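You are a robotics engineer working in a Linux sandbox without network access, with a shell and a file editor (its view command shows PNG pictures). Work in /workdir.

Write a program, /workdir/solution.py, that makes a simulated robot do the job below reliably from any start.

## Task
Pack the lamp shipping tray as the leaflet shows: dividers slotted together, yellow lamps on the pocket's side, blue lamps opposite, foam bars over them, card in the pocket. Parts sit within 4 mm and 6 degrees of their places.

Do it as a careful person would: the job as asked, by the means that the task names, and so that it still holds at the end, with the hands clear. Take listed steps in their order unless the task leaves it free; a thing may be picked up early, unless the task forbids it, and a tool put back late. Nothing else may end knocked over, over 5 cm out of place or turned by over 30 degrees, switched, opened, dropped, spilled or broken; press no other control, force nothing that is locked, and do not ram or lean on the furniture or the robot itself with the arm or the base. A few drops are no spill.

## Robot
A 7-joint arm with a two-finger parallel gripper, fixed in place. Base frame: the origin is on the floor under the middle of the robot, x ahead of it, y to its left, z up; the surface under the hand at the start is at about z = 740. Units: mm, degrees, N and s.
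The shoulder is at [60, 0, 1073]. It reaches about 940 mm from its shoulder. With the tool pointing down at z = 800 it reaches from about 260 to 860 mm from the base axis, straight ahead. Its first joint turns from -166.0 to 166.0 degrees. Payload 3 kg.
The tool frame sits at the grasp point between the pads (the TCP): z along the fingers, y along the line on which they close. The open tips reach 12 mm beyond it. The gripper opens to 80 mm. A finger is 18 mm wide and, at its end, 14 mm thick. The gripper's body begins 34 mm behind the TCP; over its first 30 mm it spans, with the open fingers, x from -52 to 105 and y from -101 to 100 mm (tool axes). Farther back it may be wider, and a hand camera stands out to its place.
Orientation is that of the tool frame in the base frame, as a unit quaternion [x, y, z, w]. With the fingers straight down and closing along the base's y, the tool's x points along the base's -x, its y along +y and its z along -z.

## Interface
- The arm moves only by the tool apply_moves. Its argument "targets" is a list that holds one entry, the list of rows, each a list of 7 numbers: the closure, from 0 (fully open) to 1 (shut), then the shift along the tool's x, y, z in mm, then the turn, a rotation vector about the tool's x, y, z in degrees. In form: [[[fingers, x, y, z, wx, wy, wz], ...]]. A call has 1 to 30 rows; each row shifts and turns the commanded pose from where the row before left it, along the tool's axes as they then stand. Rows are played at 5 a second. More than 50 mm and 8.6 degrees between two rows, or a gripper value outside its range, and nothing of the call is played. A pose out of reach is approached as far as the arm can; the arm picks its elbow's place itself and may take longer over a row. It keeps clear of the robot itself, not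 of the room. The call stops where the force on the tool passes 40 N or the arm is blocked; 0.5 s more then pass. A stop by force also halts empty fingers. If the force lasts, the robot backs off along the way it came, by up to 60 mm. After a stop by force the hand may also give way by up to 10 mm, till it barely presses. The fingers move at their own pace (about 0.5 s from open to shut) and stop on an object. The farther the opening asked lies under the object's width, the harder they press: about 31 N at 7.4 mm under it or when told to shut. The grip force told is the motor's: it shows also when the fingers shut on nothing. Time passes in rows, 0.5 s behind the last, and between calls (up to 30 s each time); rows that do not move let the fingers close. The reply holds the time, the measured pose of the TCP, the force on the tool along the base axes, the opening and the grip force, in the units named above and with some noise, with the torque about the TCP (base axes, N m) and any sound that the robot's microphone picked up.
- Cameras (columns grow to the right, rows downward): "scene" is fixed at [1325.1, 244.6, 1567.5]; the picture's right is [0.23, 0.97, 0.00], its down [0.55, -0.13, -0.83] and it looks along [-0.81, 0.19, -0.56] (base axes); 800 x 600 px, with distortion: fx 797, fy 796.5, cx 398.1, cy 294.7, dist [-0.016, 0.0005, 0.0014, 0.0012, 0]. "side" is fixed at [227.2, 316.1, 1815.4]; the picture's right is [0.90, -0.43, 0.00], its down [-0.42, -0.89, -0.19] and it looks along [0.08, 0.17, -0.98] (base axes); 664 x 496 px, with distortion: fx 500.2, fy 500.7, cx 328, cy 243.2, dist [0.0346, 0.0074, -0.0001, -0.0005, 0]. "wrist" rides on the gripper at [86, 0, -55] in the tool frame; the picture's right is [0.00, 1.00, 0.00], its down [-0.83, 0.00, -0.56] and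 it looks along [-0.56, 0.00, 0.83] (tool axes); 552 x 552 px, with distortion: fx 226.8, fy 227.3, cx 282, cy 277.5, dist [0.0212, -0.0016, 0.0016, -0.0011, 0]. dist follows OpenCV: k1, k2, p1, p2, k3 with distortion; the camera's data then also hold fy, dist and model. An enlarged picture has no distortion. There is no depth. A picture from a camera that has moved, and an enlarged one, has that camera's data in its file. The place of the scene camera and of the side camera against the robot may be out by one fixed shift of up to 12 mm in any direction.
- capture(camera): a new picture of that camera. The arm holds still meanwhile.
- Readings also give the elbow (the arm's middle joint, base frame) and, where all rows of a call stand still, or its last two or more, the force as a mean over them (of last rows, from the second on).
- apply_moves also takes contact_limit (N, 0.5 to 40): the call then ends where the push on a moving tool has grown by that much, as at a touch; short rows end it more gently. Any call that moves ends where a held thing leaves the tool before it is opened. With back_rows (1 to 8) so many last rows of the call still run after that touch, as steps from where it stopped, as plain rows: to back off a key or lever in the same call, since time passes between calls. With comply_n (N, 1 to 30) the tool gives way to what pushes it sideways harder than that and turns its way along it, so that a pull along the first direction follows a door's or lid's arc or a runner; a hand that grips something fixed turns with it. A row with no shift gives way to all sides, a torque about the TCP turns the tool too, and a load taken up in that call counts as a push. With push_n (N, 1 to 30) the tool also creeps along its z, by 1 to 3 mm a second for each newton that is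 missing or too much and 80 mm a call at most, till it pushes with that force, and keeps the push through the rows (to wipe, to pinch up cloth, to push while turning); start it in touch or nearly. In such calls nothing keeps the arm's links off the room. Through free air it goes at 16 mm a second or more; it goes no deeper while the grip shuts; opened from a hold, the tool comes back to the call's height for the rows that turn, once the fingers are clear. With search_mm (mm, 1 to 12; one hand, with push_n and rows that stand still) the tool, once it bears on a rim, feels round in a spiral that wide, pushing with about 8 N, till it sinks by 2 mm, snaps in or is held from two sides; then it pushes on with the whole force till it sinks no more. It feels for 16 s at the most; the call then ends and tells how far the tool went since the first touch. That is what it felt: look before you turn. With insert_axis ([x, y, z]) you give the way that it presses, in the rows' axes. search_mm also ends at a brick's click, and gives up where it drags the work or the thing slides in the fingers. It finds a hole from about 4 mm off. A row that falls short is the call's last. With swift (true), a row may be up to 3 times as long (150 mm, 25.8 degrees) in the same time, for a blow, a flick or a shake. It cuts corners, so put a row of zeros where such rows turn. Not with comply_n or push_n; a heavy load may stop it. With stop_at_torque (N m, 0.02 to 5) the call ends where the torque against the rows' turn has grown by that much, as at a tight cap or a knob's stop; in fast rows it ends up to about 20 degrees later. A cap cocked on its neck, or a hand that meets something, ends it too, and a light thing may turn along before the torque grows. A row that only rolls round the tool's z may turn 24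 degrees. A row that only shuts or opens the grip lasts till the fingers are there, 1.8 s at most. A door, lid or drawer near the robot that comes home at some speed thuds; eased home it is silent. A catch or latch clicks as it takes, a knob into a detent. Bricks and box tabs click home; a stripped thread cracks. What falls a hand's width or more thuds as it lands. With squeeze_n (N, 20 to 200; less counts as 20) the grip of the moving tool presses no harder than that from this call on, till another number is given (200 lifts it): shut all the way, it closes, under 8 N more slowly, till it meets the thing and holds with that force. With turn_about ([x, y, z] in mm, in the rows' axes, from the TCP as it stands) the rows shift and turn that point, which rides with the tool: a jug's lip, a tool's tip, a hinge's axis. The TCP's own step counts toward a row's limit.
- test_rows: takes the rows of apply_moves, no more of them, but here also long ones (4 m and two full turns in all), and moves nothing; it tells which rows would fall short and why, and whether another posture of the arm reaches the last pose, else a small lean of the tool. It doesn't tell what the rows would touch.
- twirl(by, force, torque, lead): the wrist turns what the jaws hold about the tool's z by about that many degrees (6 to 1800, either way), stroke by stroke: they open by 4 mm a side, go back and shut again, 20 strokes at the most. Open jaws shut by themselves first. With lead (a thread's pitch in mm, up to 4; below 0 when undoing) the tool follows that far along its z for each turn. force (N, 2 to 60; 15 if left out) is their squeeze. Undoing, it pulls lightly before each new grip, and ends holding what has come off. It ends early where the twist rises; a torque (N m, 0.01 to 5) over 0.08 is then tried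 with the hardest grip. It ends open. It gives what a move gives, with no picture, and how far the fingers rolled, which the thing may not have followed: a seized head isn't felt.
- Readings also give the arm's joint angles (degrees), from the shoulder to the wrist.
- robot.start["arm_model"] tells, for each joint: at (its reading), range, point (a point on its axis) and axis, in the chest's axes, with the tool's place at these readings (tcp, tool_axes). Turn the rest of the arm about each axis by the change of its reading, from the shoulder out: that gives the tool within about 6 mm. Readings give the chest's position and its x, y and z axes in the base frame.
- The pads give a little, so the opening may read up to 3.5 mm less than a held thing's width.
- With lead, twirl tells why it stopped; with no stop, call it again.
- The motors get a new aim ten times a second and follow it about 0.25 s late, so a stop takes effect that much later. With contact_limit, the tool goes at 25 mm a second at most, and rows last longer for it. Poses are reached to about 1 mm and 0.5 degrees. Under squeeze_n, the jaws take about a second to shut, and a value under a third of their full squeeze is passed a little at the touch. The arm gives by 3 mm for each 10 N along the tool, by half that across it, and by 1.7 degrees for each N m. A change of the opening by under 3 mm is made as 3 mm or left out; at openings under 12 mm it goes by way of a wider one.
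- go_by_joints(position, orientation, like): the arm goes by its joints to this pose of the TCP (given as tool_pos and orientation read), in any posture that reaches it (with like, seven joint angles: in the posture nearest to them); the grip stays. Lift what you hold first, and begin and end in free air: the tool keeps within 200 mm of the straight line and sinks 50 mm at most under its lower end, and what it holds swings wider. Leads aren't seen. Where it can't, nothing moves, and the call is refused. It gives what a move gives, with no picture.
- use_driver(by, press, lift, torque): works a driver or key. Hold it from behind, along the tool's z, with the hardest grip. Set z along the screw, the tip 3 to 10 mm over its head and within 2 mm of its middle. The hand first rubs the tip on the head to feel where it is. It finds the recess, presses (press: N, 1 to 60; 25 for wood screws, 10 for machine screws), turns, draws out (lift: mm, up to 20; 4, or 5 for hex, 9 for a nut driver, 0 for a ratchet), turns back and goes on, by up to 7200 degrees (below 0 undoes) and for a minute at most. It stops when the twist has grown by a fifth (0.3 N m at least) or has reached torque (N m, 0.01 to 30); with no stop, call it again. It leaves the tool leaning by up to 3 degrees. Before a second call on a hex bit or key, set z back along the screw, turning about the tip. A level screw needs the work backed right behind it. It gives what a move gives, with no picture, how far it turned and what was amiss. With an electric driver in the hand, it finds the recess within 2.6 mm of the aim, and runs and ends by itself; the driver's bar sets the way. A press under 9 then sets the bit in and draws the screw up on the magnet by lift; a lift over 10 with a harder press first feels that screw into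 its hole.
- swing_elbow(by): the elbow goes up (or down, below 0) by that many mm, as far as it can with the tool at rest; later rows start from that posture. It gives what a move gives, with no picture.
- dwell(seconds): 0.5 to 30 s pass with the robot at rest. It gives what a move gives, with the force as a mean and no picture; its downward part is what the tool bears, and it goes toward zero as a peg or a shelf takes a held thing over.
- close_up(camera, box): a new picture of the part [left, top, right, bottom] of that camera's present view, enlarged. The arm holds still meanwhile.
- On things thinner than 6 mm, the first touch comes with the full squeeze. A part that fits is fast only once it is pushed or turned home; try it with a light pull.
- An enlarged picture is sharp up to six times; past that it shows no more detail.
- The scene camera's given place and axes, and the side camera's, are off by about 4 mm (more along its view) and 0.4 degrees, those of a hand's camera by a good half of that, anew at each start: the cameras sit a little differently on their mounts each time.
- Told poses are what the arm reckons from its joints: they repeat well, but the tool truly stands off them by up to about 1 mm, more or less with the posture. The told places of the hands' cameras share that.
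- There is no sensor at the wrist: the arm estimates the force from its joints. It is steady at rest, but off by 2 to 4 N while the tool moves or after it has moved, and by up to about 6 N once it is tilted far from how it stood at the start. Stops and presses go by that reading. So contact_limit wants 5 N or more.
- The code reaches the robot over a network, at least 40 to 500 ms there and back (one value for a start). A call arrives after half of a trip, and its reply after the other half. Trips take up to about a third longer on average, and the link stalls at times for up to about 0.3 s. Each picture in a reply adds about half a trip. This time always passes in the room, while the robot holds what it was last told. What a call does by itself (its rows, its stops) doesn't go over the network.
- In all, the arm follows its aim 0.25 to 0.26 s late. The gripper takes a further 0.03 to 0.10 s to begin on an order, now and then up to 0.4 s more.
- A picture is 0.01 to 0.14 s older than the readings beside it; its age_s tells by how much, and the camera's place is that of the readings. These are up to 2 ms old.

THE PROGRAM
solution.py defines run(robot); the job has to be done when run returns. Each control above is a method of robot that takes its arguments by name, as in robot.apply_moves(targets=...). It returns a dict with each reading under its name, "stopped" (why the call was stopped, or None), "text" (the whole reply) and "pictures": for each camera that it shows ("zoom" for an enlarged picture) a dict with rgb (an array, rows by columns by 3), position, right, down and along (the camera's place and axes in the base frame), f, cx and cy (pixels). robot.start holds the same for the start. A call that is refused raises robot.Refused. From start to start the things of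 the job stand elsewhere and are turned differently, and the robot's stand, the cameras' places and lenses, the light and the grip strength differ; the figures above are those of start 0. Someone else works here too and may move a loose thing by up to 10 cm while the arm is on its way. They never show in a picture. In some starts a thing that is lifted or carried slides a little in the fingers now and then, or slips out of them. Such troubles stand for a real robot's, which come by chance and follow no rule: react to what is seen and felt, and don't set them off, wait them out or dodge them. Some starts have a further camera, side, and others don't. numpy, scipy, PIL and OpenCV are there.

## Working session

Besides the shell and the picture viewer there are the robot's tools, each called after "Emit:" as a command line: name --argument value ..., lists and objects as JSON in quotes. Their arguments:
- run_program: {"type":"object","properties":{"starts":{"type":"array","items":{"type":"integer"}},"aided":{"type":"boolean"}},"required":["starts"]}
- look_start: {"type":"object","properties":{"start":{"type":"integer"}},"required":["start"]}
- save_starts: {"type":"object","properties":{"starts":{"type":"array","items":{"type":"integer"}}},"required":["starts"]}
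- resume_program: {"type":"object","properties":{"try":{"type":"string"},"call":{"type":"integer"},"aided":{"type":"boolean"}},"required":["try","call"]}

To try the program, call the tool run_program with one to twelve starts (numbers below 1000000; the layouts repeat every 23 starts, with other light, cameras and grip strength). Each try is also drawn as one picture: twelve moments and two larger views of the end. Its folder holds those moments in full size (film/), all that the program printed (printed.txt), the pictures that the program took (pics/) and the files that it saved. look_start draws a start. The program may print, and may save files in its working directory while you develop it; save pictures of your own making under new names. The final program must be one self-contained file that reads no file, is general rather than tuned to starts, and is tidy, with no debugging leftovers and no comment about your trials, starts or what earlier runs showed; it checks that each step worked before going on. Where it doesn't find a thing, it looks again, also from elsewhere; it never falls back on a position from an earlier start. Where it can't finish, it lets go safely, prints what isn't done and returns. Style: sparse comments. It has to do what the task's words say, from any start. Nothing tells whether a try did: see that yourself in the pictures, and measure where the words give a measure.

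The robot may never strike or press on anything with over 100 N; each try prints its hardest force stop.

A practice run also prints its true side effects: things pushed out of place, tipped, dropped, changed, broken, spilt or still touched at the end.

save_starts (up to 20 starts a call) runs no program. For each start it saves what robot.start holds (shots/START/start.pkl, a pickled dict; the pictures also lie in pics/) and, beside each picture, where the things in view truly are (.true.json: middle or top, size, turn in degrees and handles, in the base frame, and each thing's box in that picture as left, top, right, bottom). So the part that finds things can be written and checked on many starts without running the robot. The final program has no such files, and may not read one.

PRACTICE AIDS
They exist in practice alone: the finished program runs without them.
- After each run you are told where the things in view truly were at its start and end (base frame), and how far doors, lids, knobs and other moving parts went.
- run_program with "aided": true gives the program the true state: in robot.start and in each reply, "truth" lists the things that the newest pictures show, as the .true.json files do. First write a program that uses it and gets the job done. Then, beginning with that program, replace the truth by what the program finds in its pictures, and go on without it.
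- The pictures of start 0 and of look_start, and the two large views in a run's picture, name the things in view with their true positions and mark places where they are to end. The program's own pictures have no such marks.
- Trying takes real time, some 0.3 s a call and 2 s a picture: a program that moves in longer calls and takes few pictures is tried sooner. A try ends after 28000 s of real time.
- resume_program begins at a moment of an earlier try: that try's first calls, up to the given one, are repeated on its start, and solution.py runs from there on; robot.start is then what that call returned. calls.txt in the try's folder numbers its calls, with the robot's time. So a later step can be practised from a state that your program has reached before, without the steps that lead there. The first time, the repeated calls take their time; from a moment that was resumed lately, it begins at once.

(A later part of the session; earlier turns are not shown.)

```bash
cd /workdir; sed -n 270,752p solution.py
```

```text
def ring(radius, z, n=16):
    a = np.arange(n) * 2 * np.pi / n
    return np.stack([radius * np.cos(a), radius * np.sin(a), np.full(n, z)], axis=1)


def skin(kind):
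    if kind in LAMPS:
        return np.vstack([ring(16, z) for z in span(-57, 46, 8)] + [ring(13, 52), ring(6, 57)])
    half = np.array(SIZE[kind]) / 2
    return box_points(-half, half)


SKINS = {kind: skin(kind) for kind in SIZE}
TRAY_SKIN = np.vstack([box_points((-118.5, y0, 4), (118.5, y1, RIM))
                       for y0, y1 in ((-76.5, -65.8), (65.8, 76.5))]
                      + [box_points((x0, -66, 4), (x1, 66, RIM))
                         for x0, x1 in ((-118.5, -107.8), (107.8, 118.5))]
                      + [box_points((-92, -86, 20), (-18, -77, 63))]
                      + [box_points((x - 18, y - 14, 0), (x + 18, y + 14, 16))
                         for x in (-115, 115) for y in (-76, 76)])
CUBE = lattice((0, 1), (0, 1), (0, 1))
WRIST_BOX = np.array([[[-50.] * 3, [50.] * 3]])
ROBOT_STAND = box_points((-200, -120, 690), (165, 220, 745), 20)


def hand_boxes(width):
    """Five boxes round the gripper's body and the camera, then the fingers from their tips up."""
    boxes = [((-22, -101, -64), (22, 101, -34)), ((-32, -101, -126), (32, 101, -54)),
             ((-52, -20, -92), (0, 20, -41)), ((0, -18, -110), (114, 18, -44)),
             ((-50, -50, -262), (50, 50, -126))]
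    h = width / 2
    for x, thick, z0, z1 in ((9, 14, -7, 12), (10, 19, -16, -7), (11, 26, -34, -16)):
        boxes += [((-x, h, z0), (x, h + thick, z1)), ((-x, -h - thick, z0), (x, -h, z1))]
    return np.array(boxes, float)


def box_corners(boxes):
    return (boxes[:, :1] + CUBE * np.diff(boxes, axis=1)).reshape(-1, 3)


def own_box(kind):
    return np.array([[-.5], [.5]]) * SIZE[kind]


def gap(points, T, boxes, far=16.):
    """The least distance from the points to the boxes at pose T; below 0 inside them."""
    low, high = boxes.min(axis=(0, 1)) - far, boxes.max(axis=(0, 1)) + far
    bounds = put(T, low + CUBE * (high - low))
    for k in (2, 0, 1):
        points = points[(points[:, k] > bounds[:, k].min()) & (points[:, k] < bounds[:, k].max())]
    q = put(inv(T), points)
    q = q[((q > low) & (q < high)).all(axis=1), None]
    d = np.maximum(boxes[:, 0] - q, q - boxes[:, 1])
    inside = np.minimum(d.max(axis=2), 0)
    return float((np.linalg.norm(np.maximum(d, 0), axis=2) + inside).min(initial=far))


class Thing:
    def __init__(self, kind, T, views=()):
        self.kind, self.T, self.views = kind, T, list(views)

    @property
    def tilt(self):
        return angle(self.T[:3, 2], Z)

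    def points(self):
        return put(self.T, SKINS[self.kind])


class Bench:
    """What is known of the bench. Its frame lies under the tray, with -y towards the robot."""

    def __init__(self, T):
        self.T = self.tray = T
        self.things = []
        self.stand = self.rack = None
        self.sheets, self.fixtures, self.clutter = [], [], np.zeros((0, 3))
        self.failed_grasps = []
        self.front = -500

    @property
    def top(self):
        return self.T[2, 3]

    def places(self, kind):
        yaw = 90 if kind == 'short divider' else 0
        return [self.tray @ shift(*p) @ turn(Z, yaw) for p in PLACES[kind]]

    def sits(self, thing, place):
        off = put(inv(place), thing.T[:3, 3])
        if thing.kind == 'card':
            off[1] /= 2  # it leans in the pocket, and its top edge is what shows
        along = angle(thing.T[:3, 0], place[:3, 0]) if thing.kind not in LAMPS else 0
        return np.linalg.norm(off) < 3.5 and thing.tilt < 5 and min(along, 180 - along) < 5

    def vacant(self, kind):
        return [place for place in self.places(kind)
                if not any(t.kind == kind and self.sits(t, place) for t in self.things)]

    def loose(self, kind):
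        return [t for t in self.things
                if t.kind == kind and not any(self.sits(t, place) for place in self.places(kind))]

    def over_tray(self, thing):
        return (abs(put(inv(self.tray), thing.points())[:, :2]) < TRAY_INNER).all(axis=1).any()

    def solids(self, but=None):
        return [*self.fixtures, put(self.tray, TRAY_SKIN), *(t.points() for t in self.things if t is not but)]

    def obstacles(self, but=None):
        edge = put(self.T, lattice(span(-600, 700, 8), [self.front], (0, -15, -30)))
        return np.vstack([*self.solids(but), *self.sheets, self.clutter, edge, ROBOT_STAND])

    def above_top(self, points):
        """How far the points keep from the bench top, over it or in front of it."""
        q = put(inv(self.T), points)
        return float(np.maximum(q[:, 2], self.front - q[:, 1]).min())


class Room:
    """Judges poses of the hand against everything but the thing that it is to take."""

    def __init__(self, bench, thing=None):
        self.bench, self.points, self.prices = bench, bench.obstacles(thing), {}

    def gap(self, T, boxes):
        return min(gap(self.points, T, group) for group in (boxes[:5], boxes[5:]))

    def clearance(self, T, width):
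        boxes = hand_boxes(width)
        body, tips = (self.bench.above_top(put(T, box_corners(part))) for part in (boxes[:5], boxes[5:7]))
        return min(self.gap(T, boxes), tips + 8, body) if min(body, tips) > 0 else -1

    def wrist_room(self, q):
        links = [q['wrist'] - back * q['forearm'] for back in (0, 90)]
        return min(min(gap(self.points, shift(*p), WRIST_BOX) for p in links), self.bench.above_top(links) - 65)

    def price(self, T, width):
        """What speaks against a pose of the hand; infinite if it cannot be taken."""
        key = (T.tobytes(), width)
        if key not in self.prices:
            self.prices[key] = self.assess(T, width)
        return self.prices[key]

    def assess(self, T, width):
        if ((q := posture(T)) is None or (room := self.clearance(T, width)) < 1.5
                or (room := min(room, self.wrist_room(q))) < 1.5 or posture(raised(T, 110)) is None):
            return np.inf
        failures = sum(distance(T, F) < 10 and np.allclose(T[:3, :3], F[:3, :3], atol=.15)
                       for F in self.bench.failed_grasps)
        strain = (max(0, q['stretch'] - 690, (430 - q['stretch']) / 4) + .3 * max(0, abs(q['roll'] + 45) - 115)
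                  + .2 * max(0, abs(q['twist']) - 70) + 2 * max(0, 7 - q['bend']))
        return 50 * failures + .4 * max(0, 12 - room) ** 2 + strain if failures < 2 else np.inf

    def route(self, start, goal, width, load=None):
        """Poses that lead up, across and down again, or None."""
        def lowest(T):
            points = put(T, box_corners(hand_boxes(width)))
            if load:
                points = np.vstack([points, put(T @ inv(load[1]), corners(SIZE[load[0]]))])
            return points[:, 2].min()

        def free(poses):
            last = None
            for T in poses:
                q, room = posture(T), self.gap(T, hand_boxes(width))
                if load:
                    room = min(room, gap(self.points, T @ inv(load[1]), own_box(load[0])[None]))
                if room < 8 or q is None or self.wrist_room(q) < 0:
                    return False
                if last and max(abs(q[joint] - last[joint]) for joint in ('roll', 'twist')) > 35:
                    return False
                last = q
            return True

        hubs = [put(self.bench.T, (x, y, 0)) for x, y in ((0, -170), (-200, -100), (200, -170))]
        detours = [None, *itertools.product(hubs, (.5, 0, 1))]
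        for extra, detour in itertools.product((0, 50, 110, 170), detours):
            height = self.bench.top + CRUISE + extra
            stops = [raised(T, max(0, height - lowest(T))) for T in (start, goal)]
            if detour:
                direct = [stops[0], *blend(*stops)]
                middle = direct[round(detour[1] * (len(direct) - 1))].copy()
                middle[:2, 3] = detour[0][:2]
                stops.insert(1, middle)
            if free(T for P, Q in zip(stops, stops[1:]) for T in blend(P, Q, 25)):
                stops = [start, *stops, goal]
                return [T for P, Q in zip(stops, stops[1:]) if not np.allclose(P, Q, atol=.01)
                        for T in blend(P, Q, ease=True)]
        return None

    def carries(self, plan):
        G = plan.hold.G
        return self.route(plan.source @ G, plan.above @ G, plan.hold.width, (plan.thing.kind, G)) is not None


# ---------------------------------------------------------------- ways to hold the parts

CRUISE = 145


class Hold:
    """The tool's pose in a part's frame and the openings for it. Short: how much sooner the tips may touch down."""

    def __init__(self, G, width, spare, cost, final=True, shut=0., short=0., slides=False):
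        self.G, self.width, self.cost, self.final = G, width, cost, final
        self.shut, self.short, self.slides = shut, short, slides
        self.approach, self.release = width + 2 * spare, width + (4 if shut else 7)


def grips(kind):
    _, thick, height = SIZE[kind]
    found = []
    if kind in LAMPS:
        leans = (0, 12, 22, 32, 37, -15, -30, *np.outer((1, -1), (42, 55, 68, 80, 90, 110, 130, 150)).ravel(), 180)
        for lean, (z, dislike), spare, shallow in itertools.product(
                leans, ((32, 0), (38, 18), (5, 12), (-12, 24), (-43, 40)), (12, 6, 3.5), (0, 6)):
            G = shift(-shallow * np.sign(lean), 0, z) @ fingers_down(0, lean)
            if gap(SKINS[kind], G, hand_boxes(0)[:5]) > 4 and (not shallow or (50 < abs(lean) < 140 and spare < 12)):
                cost = .6 * min(abs(lean), 60) + 12 - spare + dislike + 2 * shallow
                found.append(Hold(G, thick if z > -30 else 24, spare, cost, abs(lean) < 45 and z > 30))
    elif kind == 'foam bar':
        for x, lean in itertools.product((0, 54, -54), (0, 12, -12, 24, -24, 36, -36, 45, -45)):
            grip = shift(x, 0, height / 2 - 3 + max(0, abs(lean) - 12) / 8)
            cost = .3 * abs(x) + .6 * abs(lean)
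            found.append(Hold(grip @ fingers_down(0, lean), thick, 7, cost, abs(lean) < 30, shut=29))
            found += [Hold(grip @ shift(y=y) @ fingers_down(90, lean), 20, 6, cost + 2 * abs(y), False, shut=9)
                      for y in ((0, 7, -7) if abs(lean) < 20 else (0,))]
    else:
        offsets = {'long divider': (0, 27, 40, 68, 81), 'short divider': (19, 30, 44, 52),
                   'card': (0, 10, 19)}[kind]
        for x, side, lean in itertools.product(offsets, (1, -1), (0, 12, 24, -12, 36, -24, -36)):
            G = shift(side * x, 0, height / 2 - 3) @ fingers_down(0, lean)
            found.append(Hold(G, thick, 8, (.8 if kind in DIVIDERS else .3) * x + .6 * abs(lean)))
    return found


HOLDS = {kind: sorted(grips(kind), key=lambda hold: hold.cost) for kind in SIZE}


def lies_flat(thing):
    return thing.kind in PLATES and abs(thing.T[2, 1]) > .8


def pinches(thing):
    """Holds across the height of a divider that lies about flat, with the fingertips down on the bench."""
    if thing.kind == 'card' or not lies_flat(thing):
        return []
    slope = np.degrees(np.arcsin(thing.T[2, 2]))
    roll = slope - np.clip(.72 * slope, -6, 6)
    sin, cos = abs(np.sin(np.radians(roll))), np.cos(np.radians(roll))
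    end, width, found = SIZE[thing.kind][0] / 2 - 5, 50 * cos + 4 * sin, []
    for x, half, spare in itertools.product(span(-end, end, 4.5), (0, 180), (7, 4)):
        G = shift(x) @ turn(X, roll) @ shift(y=7.5 - 25 * sin) @ turn(X, 90) @ turn(Z, half)
        found.append(Hold(G, width, spare, (x / 22) ** 2 + 7 - spare, False, width - 8, 7 + 40 * sin))
    return found


def presses(thing):
    """Holds in which the fingertips bear from above on a lying part, to slide it. Wide apart, they also turn it."""
    kind, T = thing.kind, thing.T
    if kind in LAMPS and abs(T[2, 2]) < .25:
        ways = [((0, 0, z), heading(T[:3, 2]) + a, width)
                for z, width in ((15, 32), (0, 12), (28, 12)) for a in (90, 270)]
    elif kind == 'foam bar' and T[2, 2] > .95:
        ways = [(p, heading(T[:3, 0]) + a, 0) for p in lattice(GROOVES, (0, 12, -12), [0]) for a in (90, 270)]
    elif kind in PLATES and abs(T[2, 1]) > .95:
        ways = []
        for a in range(0, 360, 45):
            across = min(np.divide(SIZE[kind][::2], abs(put(turn(Z, a), Y)[:2]) + 1e-6))
            ways += [((0, 0, 0), heading(T[:3, 0]) + a, width) for width in (min(60, across - 22), 12)]
    else:
        return []
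    found = []
    for (p, azimuth, width), lean in itertools.product(ways, (0, 14, -14, 30, -30)):
        tips = shift(*put(T, p) + min(SIZE[kind]) / 2 * Z) @ fingers_down(azimuth, lean)
        G = inv(T) @ tips @ shift(9 * np.sign(lean), 0, -12)
        found.append(Hold(G, width, 0, 5 * abs(lean) + (60 - width) / 2, False, slides=True))
    return sorted(found, key=lambda hold: hold.cost)


def twins(kind, T):
    """The poses in which a part looks the same as at T."""
    return [T @ turn(Z, a) for a in range(0, 360, 15 if kind in LAMPS else 180)]


def nearest_twin(kind, T, like):
    if kind in LAMPS:
        return pose(T[:3, 3], swung(like, like[:3, 2], T[:3, 2])[:3, :3])
    return max(twins(kind, T), key=lambda twin: twin[:3, 0] @ like[:3, 0])


def apart(kind, A, B):
    """How far a part's corners move between two poses."""
    points = corners(SIZE[kind])
    return float(np.linalg.norm(put(nearest_twin(kind, A, B), points) - put(B, points), axis=1).max())


def cheapest(room, poses, hold, width, near):
    """The best of the part's poses and its price. The fingers never point up, nor the camera down."""
    tools = [raised(T @ hold.G, hold.short) for T in poses]
    effort = [turn_between(near, T) / 40 + 25 * abs(T[2, 1]) if T[2, 2] < .15 and T[2, 0] > -.75 else np.inf
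              for T in tools]
    best = (np.inf, None)
    for k in np.argsort(effort):
        if effort[k] < best[0]:
            price = effort[k] + room.price(tools[k], width)
            if price < best[0]:
                best = (price, poses[k])
    return best


class Plan:
    """A part, how to hold it, and the poses in which it is taken and put down."""

    def __init__(self, cost=np.inf, thing=None, hold=None, source=None, target=None, final=False):
        self.cost, self.thing, self.hold, self.final = cost, thing, hold, final
        self.source, self.target = source, target

    def __bool__(self):
        return self.thing is not None

    @property
    def above(self):
        return raised(self.target, 85 if self.thing.kind in LAMPS else 62)


def plan_pick(room, thing, hold, near):
    cost, source = cheapest(room, twins(thing.kind, thing.T), hold, hold.approach, near)
    return Plan(hold.cost + cost, thing, hold, source)


def plan_put(room, pick, targets, final):
    thing, hold = pick.thing, pick.hold
    targets = [T for target in targets for T in twins(thing.kind, target)]
    cost, target = cheapest(room, targets, hold, hold.release, pick.source @ hold.G)
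    return Plan(pick.cost + cost, thing, hold, pick.source, target, final)


def plan_packing(room, thing, near, under=np.inf):
    """The best way to bring a part straight into a vacant place."""
    best = Plan(under)
    targets = [raised(T, DROP.get(thing.kind, 0)) for T in room.bench.vacant(thing.kind)]
    for hold in HOLDS[thing.kind]:
        if hold.final and hold.cost < best.cost:
            pick = plan_pick(room, thing, hold, near)
            if pick.cost < best.cost:
                best = min(best, plan_put(room, pick, targets, True), key=lambda plan: plan.cost)
    return best


def thinned(poses):
    kept = []
    for T in poses:
        if all(distance(T, K) > 45 or not np.allclose(T[:3, :3], K[:3, :3]) for K in kept):
            kept.append(T)
            yield T


def free_spots(bench, thing, lying, avoid=None):
    """Where a part can be put down, nearest first. A lying plate juts over the front edge."""
    _, thick, height = SIZE[thing.kind]
    grid = functools.partial(lattice, np.arange(-520, 521, 20))
    if lying and thing.kind in PLATES:
        spots = [shift(x, bench.front + 16, thick / 2) @ turn(Z, yaw) @ turn(X, 90)
                 for x, yaw in grid(np.outer((1, -1), (12, 25, 45, 70, 90)).ravel()[:-1])]
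    elif lying:
        spots = [shift(x, y, thick / 2) @ turn(Z, yaw) @ turn(Y, 90)
                 for x, y, yaw in grid(np.arange(bench.front + 75, 140, 30), range(0, 360, 45))]
    else:
        margin, turns = (65, (0,)) if thing.kind in LAMPS else (15, (0, 90))
        spots = [shift(x, y, height / 2) @ turn(Z, yaw)
                 for x, y, yaw in grid(np.arange(bench.front + margin, 140, 20), turns)]
        spots = [T for T in spots if put(T, corners(SIZE[thing.kind]))[:, 1].min() > bench.front + 8]
    others = bench.obstacles(thing)
    others = others[others[:, 2] > bench.top + 1]
    spots = sorted((bench.T @ T for T in spots), key=lambda T: distance(T, thing.T))
    inside = [(bench.tray, TRAY_OUTER), (bench.rack, RACK_HALF)]
    if avoid:
        inside.append((shift(*avoid.T[:3, 3]), max(SIZE[thing.kind]) / 2 + 150))
    free = (T for T in spots if gap(others, T, own_box(thing.kind)[None]) > 12
            and not any(all(abs(put(inv(F), T[:3, 3])[:2]) < half) for F, half in inside))
    return itertools.islice(thinned(free), 120)


def packing_cost(room, kind, spot, near):
    """What it would cost to pack a part from another spot."""
    plan = plan_packing(room, Thing(kind, spot), near, 135)
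    return plan.cost if plan else np.inf


def plan_regrasp(bench, thing, near, avoid=None):
    """A move to a free spot from which the part can then be packed, well away from a thing to avoid."""
    room, picks = Room(bench, thing), {}
    for hold in HOLDS[thing.kind] + pinches(thing):
        pick = plan_pick(room, thing, hold, near)
        if pick.cost < picks.get(hold.G.tobytes(), Plan()).cost:
            picks[hold.G.tobytes()] = pick
    picks = sorted(picks.values(), key=lambda pick: pick.cost)[:16]

    def plans(lying):
        steady = [pick for pick in picks if lying or pick.hold.G[2, 3] > -30]
        for spot in free_spots(bench, thing, lying, avoid) if steady else ():
            plan = min((plan_put(room, pick, [spot], False) for pick in steady), key=lambda plan: plan.cost)
            if np.isfinite(plan.cost):
                plan.cost += packing_cost(room, thing.kind, spot, near) + distance(spot, thing.T) / 30
                if np.isfinite(plan.cost):
                    yield plan

    for lying in {'foam bar': [False], 'card': [True]}.get(thing.kind, [False, True]):
        found = plans(lying)
        while batch := sorted(itertools.islice(found, 8), key=lambda plan: plan.cost):
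            if plan := next(filter(room.carries, batch), None):
                return plan
    return Plan()


def plan_clearing(bench, thing, near):
    """A move that takes a neighbouring part out of the hand's way, where that helps or nothing else can."""
    gaps = {other: gap(other.points(), thing.T, own_box(thing.kind)[None], 120)
            for kind in PLACES for other in bench.loose(kind) if other is not thing}
    neighbours = [other for other in sorted(gaps, key=gaps.get) if gaps[other] < 120]
    cleared = copy.copy(bench)
    cleared.things = [t for t in bench.things if t not in neighbours]
    if neighbours and (plan_packing(Room(cleared, thing), thing, near) or plan_regrasp(cleared, thing, near)
                       or not plan_slide(bench, thing, near)):
        return next(filter(None, (plan_regrasp(bench, other, near, thing) for other in neighbours)), Plan())
    return Plan()


def plan_slide(bench, thing, near):
    """A slide under the fingertips to where the part can be taken, or else into the open."""
    kind, start, room = thing.kind, thing.T, Room(bench, thing)
    holds = [hold for hold in presses(thing) if np.isfinite(room.price(raised(start @ hold.G, 1), hold.width))]
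    others = room.points[room.points[:, 2] > thing.points()[:, 2].min() + 3]

    def openness(T):
        return gap(others, T, own_box(kind)[None], 70)

    def way_to(target):
        least, best = min(8, openness(start) - 2.5), Plan()
        for hold in holds:
            way = [raised(T, 1) for T in blend(start @ hold.G, target @ hold.G, 12)]
            cost = hold.cost + len(way) / 2 + turn_between(start, target) * (.25 if hold.width > 12 else 1)
            if cost < best.cost and all(openness(T @ inv(hold.G)) > least for T in way):
                cost += max(room.price(T, hold.width) for T in way)
                if cost < best.cost:
                    best = Plan(cost, thing, hold, start, target)
        return best

    def at_edge():
        for spot in free_spots(bench, thing, True) if kind in PLATES else ():
            if packing_cost(room, kind, spot, near) < 110:
                same_side = max(twins(kind, spot), key=lambda T: T[2, 1] * start[2, 1])
                yield raised(same_side, start[2, 3] - spot[2, 3])

    def around():
        """A lamp would roll away sideways, so it is only drawn along itself or turned on the spot."""
        headings = (0, 180, 8, 172, -8, 188) if kind in LAMPS else range(0, 360, 15)
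        spots = [moved(start, d * put(turn(Z, heading(start[:3, 2]) + a), X))
                 for d in range(40, 260, 30) for a in headings]
        if kind in LAMPS:
            pivot = shift(*put(start, 15 * Z))
            spots += [pivot @ turn(Z, a) @ inv(pivot) @ start for a in np.outer((20, 35, 50, 70, 90), (1, -1)).ravel()]
        return [T for T in spots if put(inv(bench.T), T[:3, 3])[1] > bench.front + 60]

    def takeable(plan):
        return any(plan_pick(room, Thing(kind, plan.target), hold, near).cost < 100 for hold in HOLDS[kind])

    if not holds:
        return Plan()
    if found := list(itertools.islice(filter(None, map(way_to, at_edge())), 8)):
        return min(found, key=lambda plan: plan.cost)
    if kind in LAMPS:
        plans = sorted(filter(None, map(way_to, around())), key=lambda plan: plan.cost)
        if plan := next(filter(takeable, plans), None):
            return plan
    spots = [T for T in around() if openness(T) > min(60, openness(start) + 10)]
    return next(filter(None, map(way_to, sorted(spots, key=lambda T: distance(T, start) / 20 - openness(T)))), Plan())
```

```bash
cd /workdir; sed -n 752,1130p solution.py
```

```text
# ---------------------------------------------------------------- pictures

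# Hue, its tolerance, and the least and most strength of colour, all against the bench's grey.
HUES = {'wood': (-51, 14, .2, 1.), 'yellow': (-79, 13, .4, 9), 'pink': (12, 30, .16, 9),
        'blue': (138, 24, .3, 9), 'green': (-141, 30, .2, 9)}
COLOURS = (*HUES, 'white', 'grey', 'dark')


def ramp(x, zero, one):
    return np.clip((x - zero) / (one - zero), 0, 1)


def blur(image, sigma):
    return cv2.GaussianBlur(image, (0, 0), sigma)


def grown(mask, size):
    return cv2.dilate(mask.astype(np.uint8), np.ones((size, size))) > 0


class Camera:
    """What is learnt of a camera: the correction to its told pose and the bench's colour in it."""

    def __init__(self):
        self.mount, self.grey = np.zeros(6), np.full(3, 100.)

    def learn_grey(self, views, points):
        pixels = np.vstack([view.rgb[v[seen], u[seen]] for view in views
                            for v, u, seen in [view.locate(view.project(points))]])
        if len(pixels) > 50:
            pixels = pixels[np.argsort(pixels[:, 1])]
            self.grey = np.median(pixels[len(pixels) // 2:int(.85 * len(pixels))], axis=0) + 1.


class View:
    def __init__(self, picture, camera, tool=None, width=80.):
        self.rgb, self.camera = picture['rgb'], camera
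        u, _, vt = np.linalg.svd(np.transpose([picture[k] for k in ('right', 'down', 'along')]))
        self.told = pose(picture['position'], u @ vt)
        self.f = np.array([picture['f'], picture.get('fy', picture['f'])])
        self.centre = np.array([picture['cx'], picture['cy']])
        self.dist = [float(k) for k in picture.get('dist', ())]
        self.size = np.array(self.rgb.shape[1::-1])
        self.open = np.ones(self.rgb.shape[:2], np.uint8)
        if tool is not None:
            for box in hand_boxes(width)[5:] + [[-1.], [1.]]:
                self.open[self.outline(put(tool, lattice(*box.T)))] = 0
            body = lattice([23], span(-100, 100, 20), (-60, -33))
            self.open[self.outline(put(tool, body))] = 0

    @property
    def T(self):
        return self.told @ shift(*self.camera.mount[:3]) @ turn(self.camera.mount[3:])

    @property
    def eye(self):
        return self.T[:3, 3]

    def pixels(self, q):
        """Pixels of points given in the camera's frame."""
        depth = np.maximum(q[..., 2], 1e-3)
        x, y = np.clip(q[..., 0] / depth, -2.5, 2.5), np.clip(q[..., 1] / depth, -2.5, 2.5)
        if self.dist:
            k1, k2, p1, p2, _ = self.dist
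            r = x * x + y * y
            g = 1 + r * (k1 + r * k2)
            x, y = (x * g + 2 * p1 * x * y + p2 * (r + 2 * x * x),
                    y * g + 2 * p2 * x * y + p1 * (r + 2 * y * y))
        return np.stack([x, y], axis=-1) * self.f.astype(q.dtype) + self.centre.astype(q.dtype)

    def project(self, points):
        return self.pixels(put(inv(self.T), points))

    def locate(self, uv):
        """Rows and columns of the pixels, and which of them show the room."""
        u, v = np.moveaxis(np.clip(uv + .5, 0, self.size - 1).astype(np.int32), -1, 0)
        inside = (u > 2) & (v > 2) & (u < self.size[0] - 3) & (v < self.size[1] - 3)
        return v, u, inside & (self.open[v, u] > 0)

    def outline(self, points):
        mask = np.zeros_like(self.open)
        cv2.fillConvexPoly(mask, cv2.convexHull(np.round(self.project(points)).astype(np.int32)), 1)
        return mask > 0

    def logs(self, floor):
        return np.log((self.rgb / self.camera.grey + floor).astype(np.float32) / (1 + floor))

    def colours(self):
        red, light, blue = np.moveaxis(blur(self.logs(.07), .9), -1, 0)
        hue, strength = np.degrees(np.arctan2(blue - light, red - light)), np.hypot(red - light, blue - light)
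        maps = [ramp(abs(wrap(hue - h)), 1.3 * spread, .7 * spread) * ramp(strength, .7 * least, 1.2 * least)
                * ramp(strength, 1.2 * most, .9 * most) for h, spread, least, most in HUES.values()]
        plain = ramp(strength, .24, .14)
        maps += [plain * ramp(light, 0, .3), plain * ramp(light, -1.9, -1.3),
                 ramp(strength, .45, .3) * ramp(light, -.35, -.65)]
        return np.stack(maps, axis=-1, dtype=np.float16)

    def edges(self, sigma):
        """Twice the direction of the edges near each pixel, as a vector of length 1 on a clear one."""
        return self.blurred_edges(1.3 ** round(np.log(max(sigma, .9)) / np.log(1.3)))

    def blurred_edges(self, sigma):
        return blur(self.thin_edges, sigma) * np.float32(2.5 * sigma)

    def thin_edges(self):
        smooth = blur(self.logs(.14), float(np.clip(self.f[0] / 400, .7, 1.6)))
        mean = smooth.mean(axis=2, keepdims=True)
        smooth = np.concatenate([mean, .9 * (smooth - mean)], axis=2)
        gx, gy = (cv2.Sobel(smooth, -1, *order, scale=1 / 8) for order in ((1, 0), (0, 1)))
        double = np.stack([(gx * gx - gy * gy).sum(axis=2), 2 * (gx * gy).sum(axis=2)], axis=-1)
        strength = np.sqrt(np.linalg.norm(double, axis=2))
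        across = np.arctan2(double[..., 1], double[..., 0]) / 2
        v, u = np.indices(strength.shape, np.float32)
        sides = [cv2.remap(strength, u + s * np.cos(across), v + s * np.sin(across), cv2.INTER_LINEAR)
                 for s in (-1, 1)]
        bend = np.maximum(2 * strength - sides[0] - sides[1], 1e-6)
        crest = np.maximum(0, 1 - abs(sides[1] - sides[0]) / (2 * bend))
        floor = max(.004, 1.5 * np.median(strength))
        weight = crest * ramp(strength, floor, 3.5 * floor) * cv2.erode(self.open, np.ones((3, 3)))
        return (unit(double) * weight[..., None]).astype(np.float32)

    def segments(self):
        """The rays to both ends of each long straight edge."""
        logs = self.logs(.14)
        layers = (logs.mean(axis=2), logs[..., 0] - logs[..., 2], logs[..., 0] - logs[..., 1])
        found = [cv2.createLineSegmentDetector(quant=1.5).detect(np.clip(140 + 110 * layer, 0, 255).astype(np.uint8))[0]
                 for layer in layers]
        uv = np.concatenate([np.reshape([] if ends is None else ends, (-1, 2, 2)) for ends in found])
        v, u, _ = self.locate(np.linspace(uv[:, 0], uv[:, 1], 9))
        support = np.linalg.norm(self.edges(1)[v, u], axis=2).mean(axis=0)
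        uv = uv[(np.linalg.norm(uv[:, 1] - uv[:, 0], axis=1) > 16) & (support > .25)]
        rays = np.concatenate([(uv - self.centre) / self.f, np.ones((len(uv), 2, 1))], axis=2)
        for _ in range(3):
            rays[..., :2] += (uv - self.pixels(rays)) / self.f
        return unit(rays) @ self.T[:3, :3].T

    def without(self, known):
        """A copy that lacks the colours of known things, given as pairs of colour and points."""
        rest = copy.copy(self)
        rest.colours = self.colours.copy()
        for colour, points in known:
            rest.colours[grown(self.outline(points), 3), COLOURS.index(colour)] = 0
        return rest

    def since(self, earlier):
        """A copy with only those colours and edges that an earlier picture from the same place lacks."""
        now, old = (blur(view.logs(.14), 1.) for view in (self, earlier))
        around = np.ones((3, 3))
        change = np.maximum(now - cv2.dilate(old, around), cv2.erode(old, around) - now).max(axis=2)
        changed = binary_opening(change > .05, around)
        news = copy.copy(self)
        news.colours = self.colours * grown(changed, 3)[..., None]
        news.thin_edges = self.thin_edges * grown(changed, 9)[..., None]
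        return news


class HandCamera(Camera):
    def __init__(self, arm):
        super().__init__()
        self.arm = arm
        self.full = View(arm.robot.start['pictures']['wrist'], self)
        self.on_tool = inv(arm.T) @ self.full.told

    def tool_pose(self, eye, azimuth, lean):
        """The tool's pose that puts the camera at eye."""
        T = fingers_down(azimuth, lean)
        return moved(T, eye - (T @ self.on_tool)[:3, 3])

    def take(self, points=None):
        """A picture, enlarged to the points if any are given."""
        side = size = self.full.size[0]
        if points is not None:
            uv = np.clip(self.full.pixels(put(inv(self.arm.T @ self.on_tool), points)), 0, side)
            size = int(np.clip(np.ptp(uv, axis=0).max() + 16, side / 3, side))
        if size > .85 * side:
            picture = self.arm.robot.capture(camera='wrist')['pictures']['wrist']
        else:
            left, top = np.clip((uv.min(axis=0) + uv.max(axis=0) - size) / 2, 0, side - size).astype(int)
            box = [int(left), int(top), int(left) + size, int(top) + size]
            picture = self.arm.robot.close_up(camera='wrist', box=box)['pictures']['zoom']
        return View(picture, self, self.arm.T, self.arm.width)


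# ---------------------------------------------------------------- what things look like

def line(a, b, normals=(Z, Z), step=8., weight=1.):
    """Samples of an edge: point, direction, the normals of its two faces, and weight."""
    a, b = np.array(a, float), np.array(b, float)
    n = max(1, round(np.linalg.norm(b - a) / step))
    return [np.r_[a + (b - a) * (k + .5) / n, unit(b - a), *normals, weight] for k in range(n)]


def loop(points, normal=Z, **options):
    return [row for a, b in zip(points, np.roll(points, -1, axis=0))
            for row in line(a, b, (normal, normal), **options)]


def rectangle(x, y, z, half_x, half_y):
    return np.array([(x + i * half_x, y + j * half_y, z) for i, j in ((-1, -1), (1, -1), (1, 1), (-1, 1))])


def prism(outline, axis, depth, step=8., across=1.):
    """The edges of a flat shape, given anticlockwise about the axis, and of its thickness."""
    outline = np.array(outline, float)
    ends = np.roll(outline, -1, axis=0)
    outward = unit(np.cross(ends - outline, axis))
    rows, half = [], axis * depth / 2
    for k, (a, b) in enumerate(zip(outline, ends)):
        for side in (-1, 1):
            rows += line(a + side * half, b + side * half, (outward[k], side * axis), step)
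        rows += line(a - half, a + half, (outward[k - 1], outward[k]), step, across)
    return rows


def patch(points, normal, colour, weight):
    """Surface points that should show a colour, or with a weight below 0 should not."""
    points = np.reshape(points, (-1, 3))
    normals = np.broadcast_to(normal, points.shape)
    return [np.r_[p, n, COLOURS.index(colour), weight / len(points)] for p, n in zip(points, normals)]


def rim_points(x, y, z, half_x, half_y, step=20.):
    return np.array(loop(rectangle(x, y, z, half_x, half_y), step=step))[:, :3]


class Shape:
    def __init__(self, colour, lines, patches, sketch=()):
        self.colour, self.lines, self.patches = colour, np.array(lines), np.array(patches)
        self.sketch = np.array(sketch)

    def lines_seen(self, eye):
        rays = unit(eye - self.lines[:, :3])
        facing = np.maximum(*(np.sum(rays * self.lines[:, k:k + 3], axis=1) for k in (6, 9)))
        return self.lines[facing > .03]


class LampShape(Shape):
    PROFILE = np.array([(-55, 12), (-32, 12), (-29.5, 13.6), (-15, 15.9), (46, 16),
                        (50.5, 15.2), (53.5, 13.7), (56, 10.8), (57, 7)])
    BAND = (-29.5, 18)

    def __init__(self, colour, other):
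        def surface(*heights):
            return np.vstack([ring(np.interp(z, *self.PROFILE.T), z, 8) for z in heights])

        band, cap, screw = surface(-24, -15, -6, 3, 12), surface(24, 34, 45), surface(-50, -41)
        rings = [row for z in self.BAND for a, b in itertools.pairwise(
                     np.resize(ring(np.interp(z, *self.PROFILE.T), z, 20), (21, 3)))
                 for row in line(a, b, [unit((a + b) * [1, 1, 0])] * 2)]
        parts = ((band, colour, 1), (band, other, -.8), (cap, colour, -.6), (screw, colour, -.25))
        patches = [row for points, name, weight in parts
                   for row in patch(points, unit(points * [1, 1, 0]), name, weight)]
        super().__init__(colour, rings, patches + patch(surface(54), unit(surface(54) - 42 * Z), 'white', .2))
        self.heights = span(-54, 56.8, .05)
        self.radii = np.interp(self.heights, *self.PROFILE.T)
        self.slopes = gaussian_filter1d(np.gradient(self.radii, self.heights), 20, mode='nearest')

    def lines_seen(self, eye):
        """The rings of the coloured band, and the outline as it is seen from the eye."""
        z, r, rows = self.heights, self.radii, [super().lines_seen(eye)]
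        cos = (r + self.slopes * (eye[2] - z)) / max(np.hypot(*eye[:2]), 4)
        for side in (-1, 1):
            a = np.arctan2(eye[1], eye[0]) + side * np.arccos(np.clip(cos, -1, 1))
            points = np.stack([r * np.cos(a), r * np.sin(a), z], axis=1)
            way = np.cumsum(np.linalg.norm(np.gradient(points, axis=0), axis=1))
            marks = np.unique(np.searchsorted(way, span(0, way[-1], 5)))
            rows += [line(points[i], points[j], weight=1.3 if z[j] > 46 else .85)
                     for i, j in itertools.pairwise(marks) if np.mean(abs(cos[i:j]) < 1) > .5]
        rows = np.vstack(rows)
        sight = rows[:, None, :3] + span(10, 100, 10)[:, None] * unit(eye - rows[:, None, :3])
        hidden = np.hypot(sight[..., 0], sight[..., 1]) < np.interp(sight[..., 2], z, r, 0, 0) - .5
        return rows[~hidden.any(axis=1)]


def plate_shape(kind, colour):
    length, thick, height = SIZE[kind]
    x, z = length / 2, height / 2
    slots = {'long divider': GROOVES, 'short divider': (0,), 'card': ()}[kind]
    notch = [(5.2, 0), (2.75, -5), (2.75, -26), (-2.75, -26), (-2.75, -5), (-5.2, 0)]
    notches = [(s + dx, z + dz) for s in slots[::-1] for dx, dz in notch]
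    cut = 0 if kind == 'card' else 3
    outline = [(x, z - cut), (x - cut, z), *notches, (cut - x, z), (-x, z - cut),
               (-x, cut - z), (cut - x, -z), (x - cut, -z), (x, cut - z)]
    outline = np.array(list(dict.fromkeys(outline))) * (-1 if kind == 'short divider' else 1)
    columns = [c for c in span(8 - x, x - 8, 18) if all(abs(c - s) > 6 for s in slots)]
    areas = [(lattice(columns, [0], span(3 if kind == 'card' else 8 - z, z - 8, 17)), 1),
             (rim_points(0, 0, 0, x + 6, z + 6)[:, [0, 2, 1]], -.2 if colour == 'grey' else -.7)]
    if kind == 'card':
        areas.append((lattice(columns, [0], (-12, -26)), -.5))  # its white label
    patches = [row for side in (-1, 1) for points, weight in areas
               for row in patch(points + side * thick / 2 * Y, side * Y, colour, weight)]
    patches += patch(lattice(columns, [0], [z]), Z, colour, .15)
    return Shape(colour, prism(np.insert(outline, 1, 0, axis=1), -Y, thick, across=3), patches,
                 loop(rectangle(0, 0, 0, x, z)[:, [0, 2, 1]], step=12))


def bar_shape():
    lines = prism(rectangle(0, 0, 0, 106, 23.5), Z, 18)
    patches = []
    for side in (-1, 1):
        for x in CELLS:
            lines += loop(rectangle(x, 0, 9 * side, 20, 20), side * Z, step=10, weight=.6)
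        solid = np.vstack([rim_points(0, 0, 9 * side, 103, 21), lattice(GROOVES, (-10, 0, 10), [9 * side])])
        patches += (patch(solid, side * Z, 'pink', 1) + patch(lattice(CELLS, [0], [0]), side * Z, 'pink', -.3)
                    + patch(rim_points(0, 0, 0, 116, 34), side * Z, 'pink', -.6)
                    + patch(lattice(np.outer((1, -1), span(118, 158, 10)).ravel(), (-21.5, 21.5), [9 * side]),
                            side * Z, 'pink', -.6)
                    + patch(lattice(span(-100, 100, 25), [23.5 * side], [0]), side * Y, 'pink', .3))
    return Shape('pink', lines, patches, loop(rectangle(0, 0, 0, 106, 23.5), step=16))


def tray_shape():
    (ox, oy), (ix, iy) = TRAY_OUTER, TRAY_INNER
    lines = []
    for side in (-1, 1):
        lines += line((-ox, side * oy, RIM), (ox, side * oy, RIM), (Z, side * Y), 6)
        lines += line((side * ox, -oy, RIM), (side * ox, oy, RIM), (Z, side * X), 6)
        for x in CELLS:
            lines += line((x - 19, side * iy, RIM), (x + 19, side * iy, RIM), (Z, -side * Y), 6)
        for y in (-35, 35):
            lines += line((side * ix, y - 26, RIM), (side * ix, y + 26, RIM), (Z, -side * X), 6)
    walls = [row for side in (-1, 1)
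             for row in patch(lattice(span(-105, 105, 35), [side * oy], (30, 55)), side * Y, 'wood', .3)
             + patch(lattice([side * ox], span(-60, 60, 30), (30, 55)), side * X, 'wood', .2)]
    return Shape('wood', lines,
                 walls + patch(rim_points(0, 0, RIM, ox - 5, oy - 5, 30), Z, 'wood', 1)
                 + patch(lattice((-54, 0, 54), (-12, 0, 12), [45]), Z, 'dark', .7)
                 + patch(lattice((-54, 0, 54), (-12, 0, 12), [45]), Z, 'wood', -.5)
                 + patch(rim_points(0, 0, 0, ox + 25, oy + 30, 40), Z, 'wood', -.4),
                 loop(rectangle(0, 0, RIM, ox - 5, oy - 5), step=25))


def pocket_shape():
    return Shape('grey', line((-91, -83, 62.5), (-19, -83, 62.5), step=3)
                 + line((-91, -85, 62), (-19, -85, 62), step=3),
                 patch(lattice(span(-85, -25, 10), [-82.5], (35, 45, 55)), -Y, 'grey', 1))


def slab_shape(half_x, half_y, z, colour, holes=()):
    lines = loop(rectangle(0, 0, z, half_x, half_y))
    for x, y in holes:
        lines += loop(rectangle(x, y, z - 3, 14, 14), step=12)
    return Shape(colour, lines, patch(rim_points(0, 0, z, half_x - 8, half_y - 8), Z, colour, 1)
                 + patch(rim_points(0, 0, 0, half_x + 14, half_y + 14), Z, colour, -.8),
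                 loop(rectangle(0, 0, z, half_x, half_y), step=20))


LEAFLET_LEAN = turn(X, 60)
RACK_HOLES = lattice((-33, 33), (-93, -31, 31, 93))
STAND_SLOTS = (-66, -33, 0, 33, 66)


def leaflet_shape():
    def leaning(points):
        return put(LEAFLET_LEAN, points)

    normal = LEAFLET_LEAN[:3, 2]
    outline = loop(leaning(rectangle(0, 148.5, 0, 210, 148.5)), normal, step=20)
    return Shape('white', outline,
                 patch(leaning(rim_points(0, 148.5, 0, 202, 140, 30)), normal, 'white', 1)
                 + patch(leaning(rim_points(0, 148.5, 0, 224, 162, 30)), normal, 'white', -1), outline)


SHAPES = {'long divider': plate_shape('long divider', 'wood'), 'card': plate_shape('card', 'green'),
          'short divider': plate_shape('short divider', 'grey'), 'foam bar': bar_shape(),
          'blue lamp': LampShape('blue', 'yellow'), 'yellow lamp': LampShape('yellow', 'blue'),
          'tray': tray_shape(), 'pocket': pocket_shape(), 'leaflet': leaflet_shape(),
          'stand': slab_shape(*STAND_HALF, 6, 'wood'), 'rack': slab_shape(*RACK_HALF, 34, 'dark', RACK_HOLES)}


# ---------------------------------------------------------------- fitting shapes to pictures

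RANDOM = np.random.default_rng(0)
```

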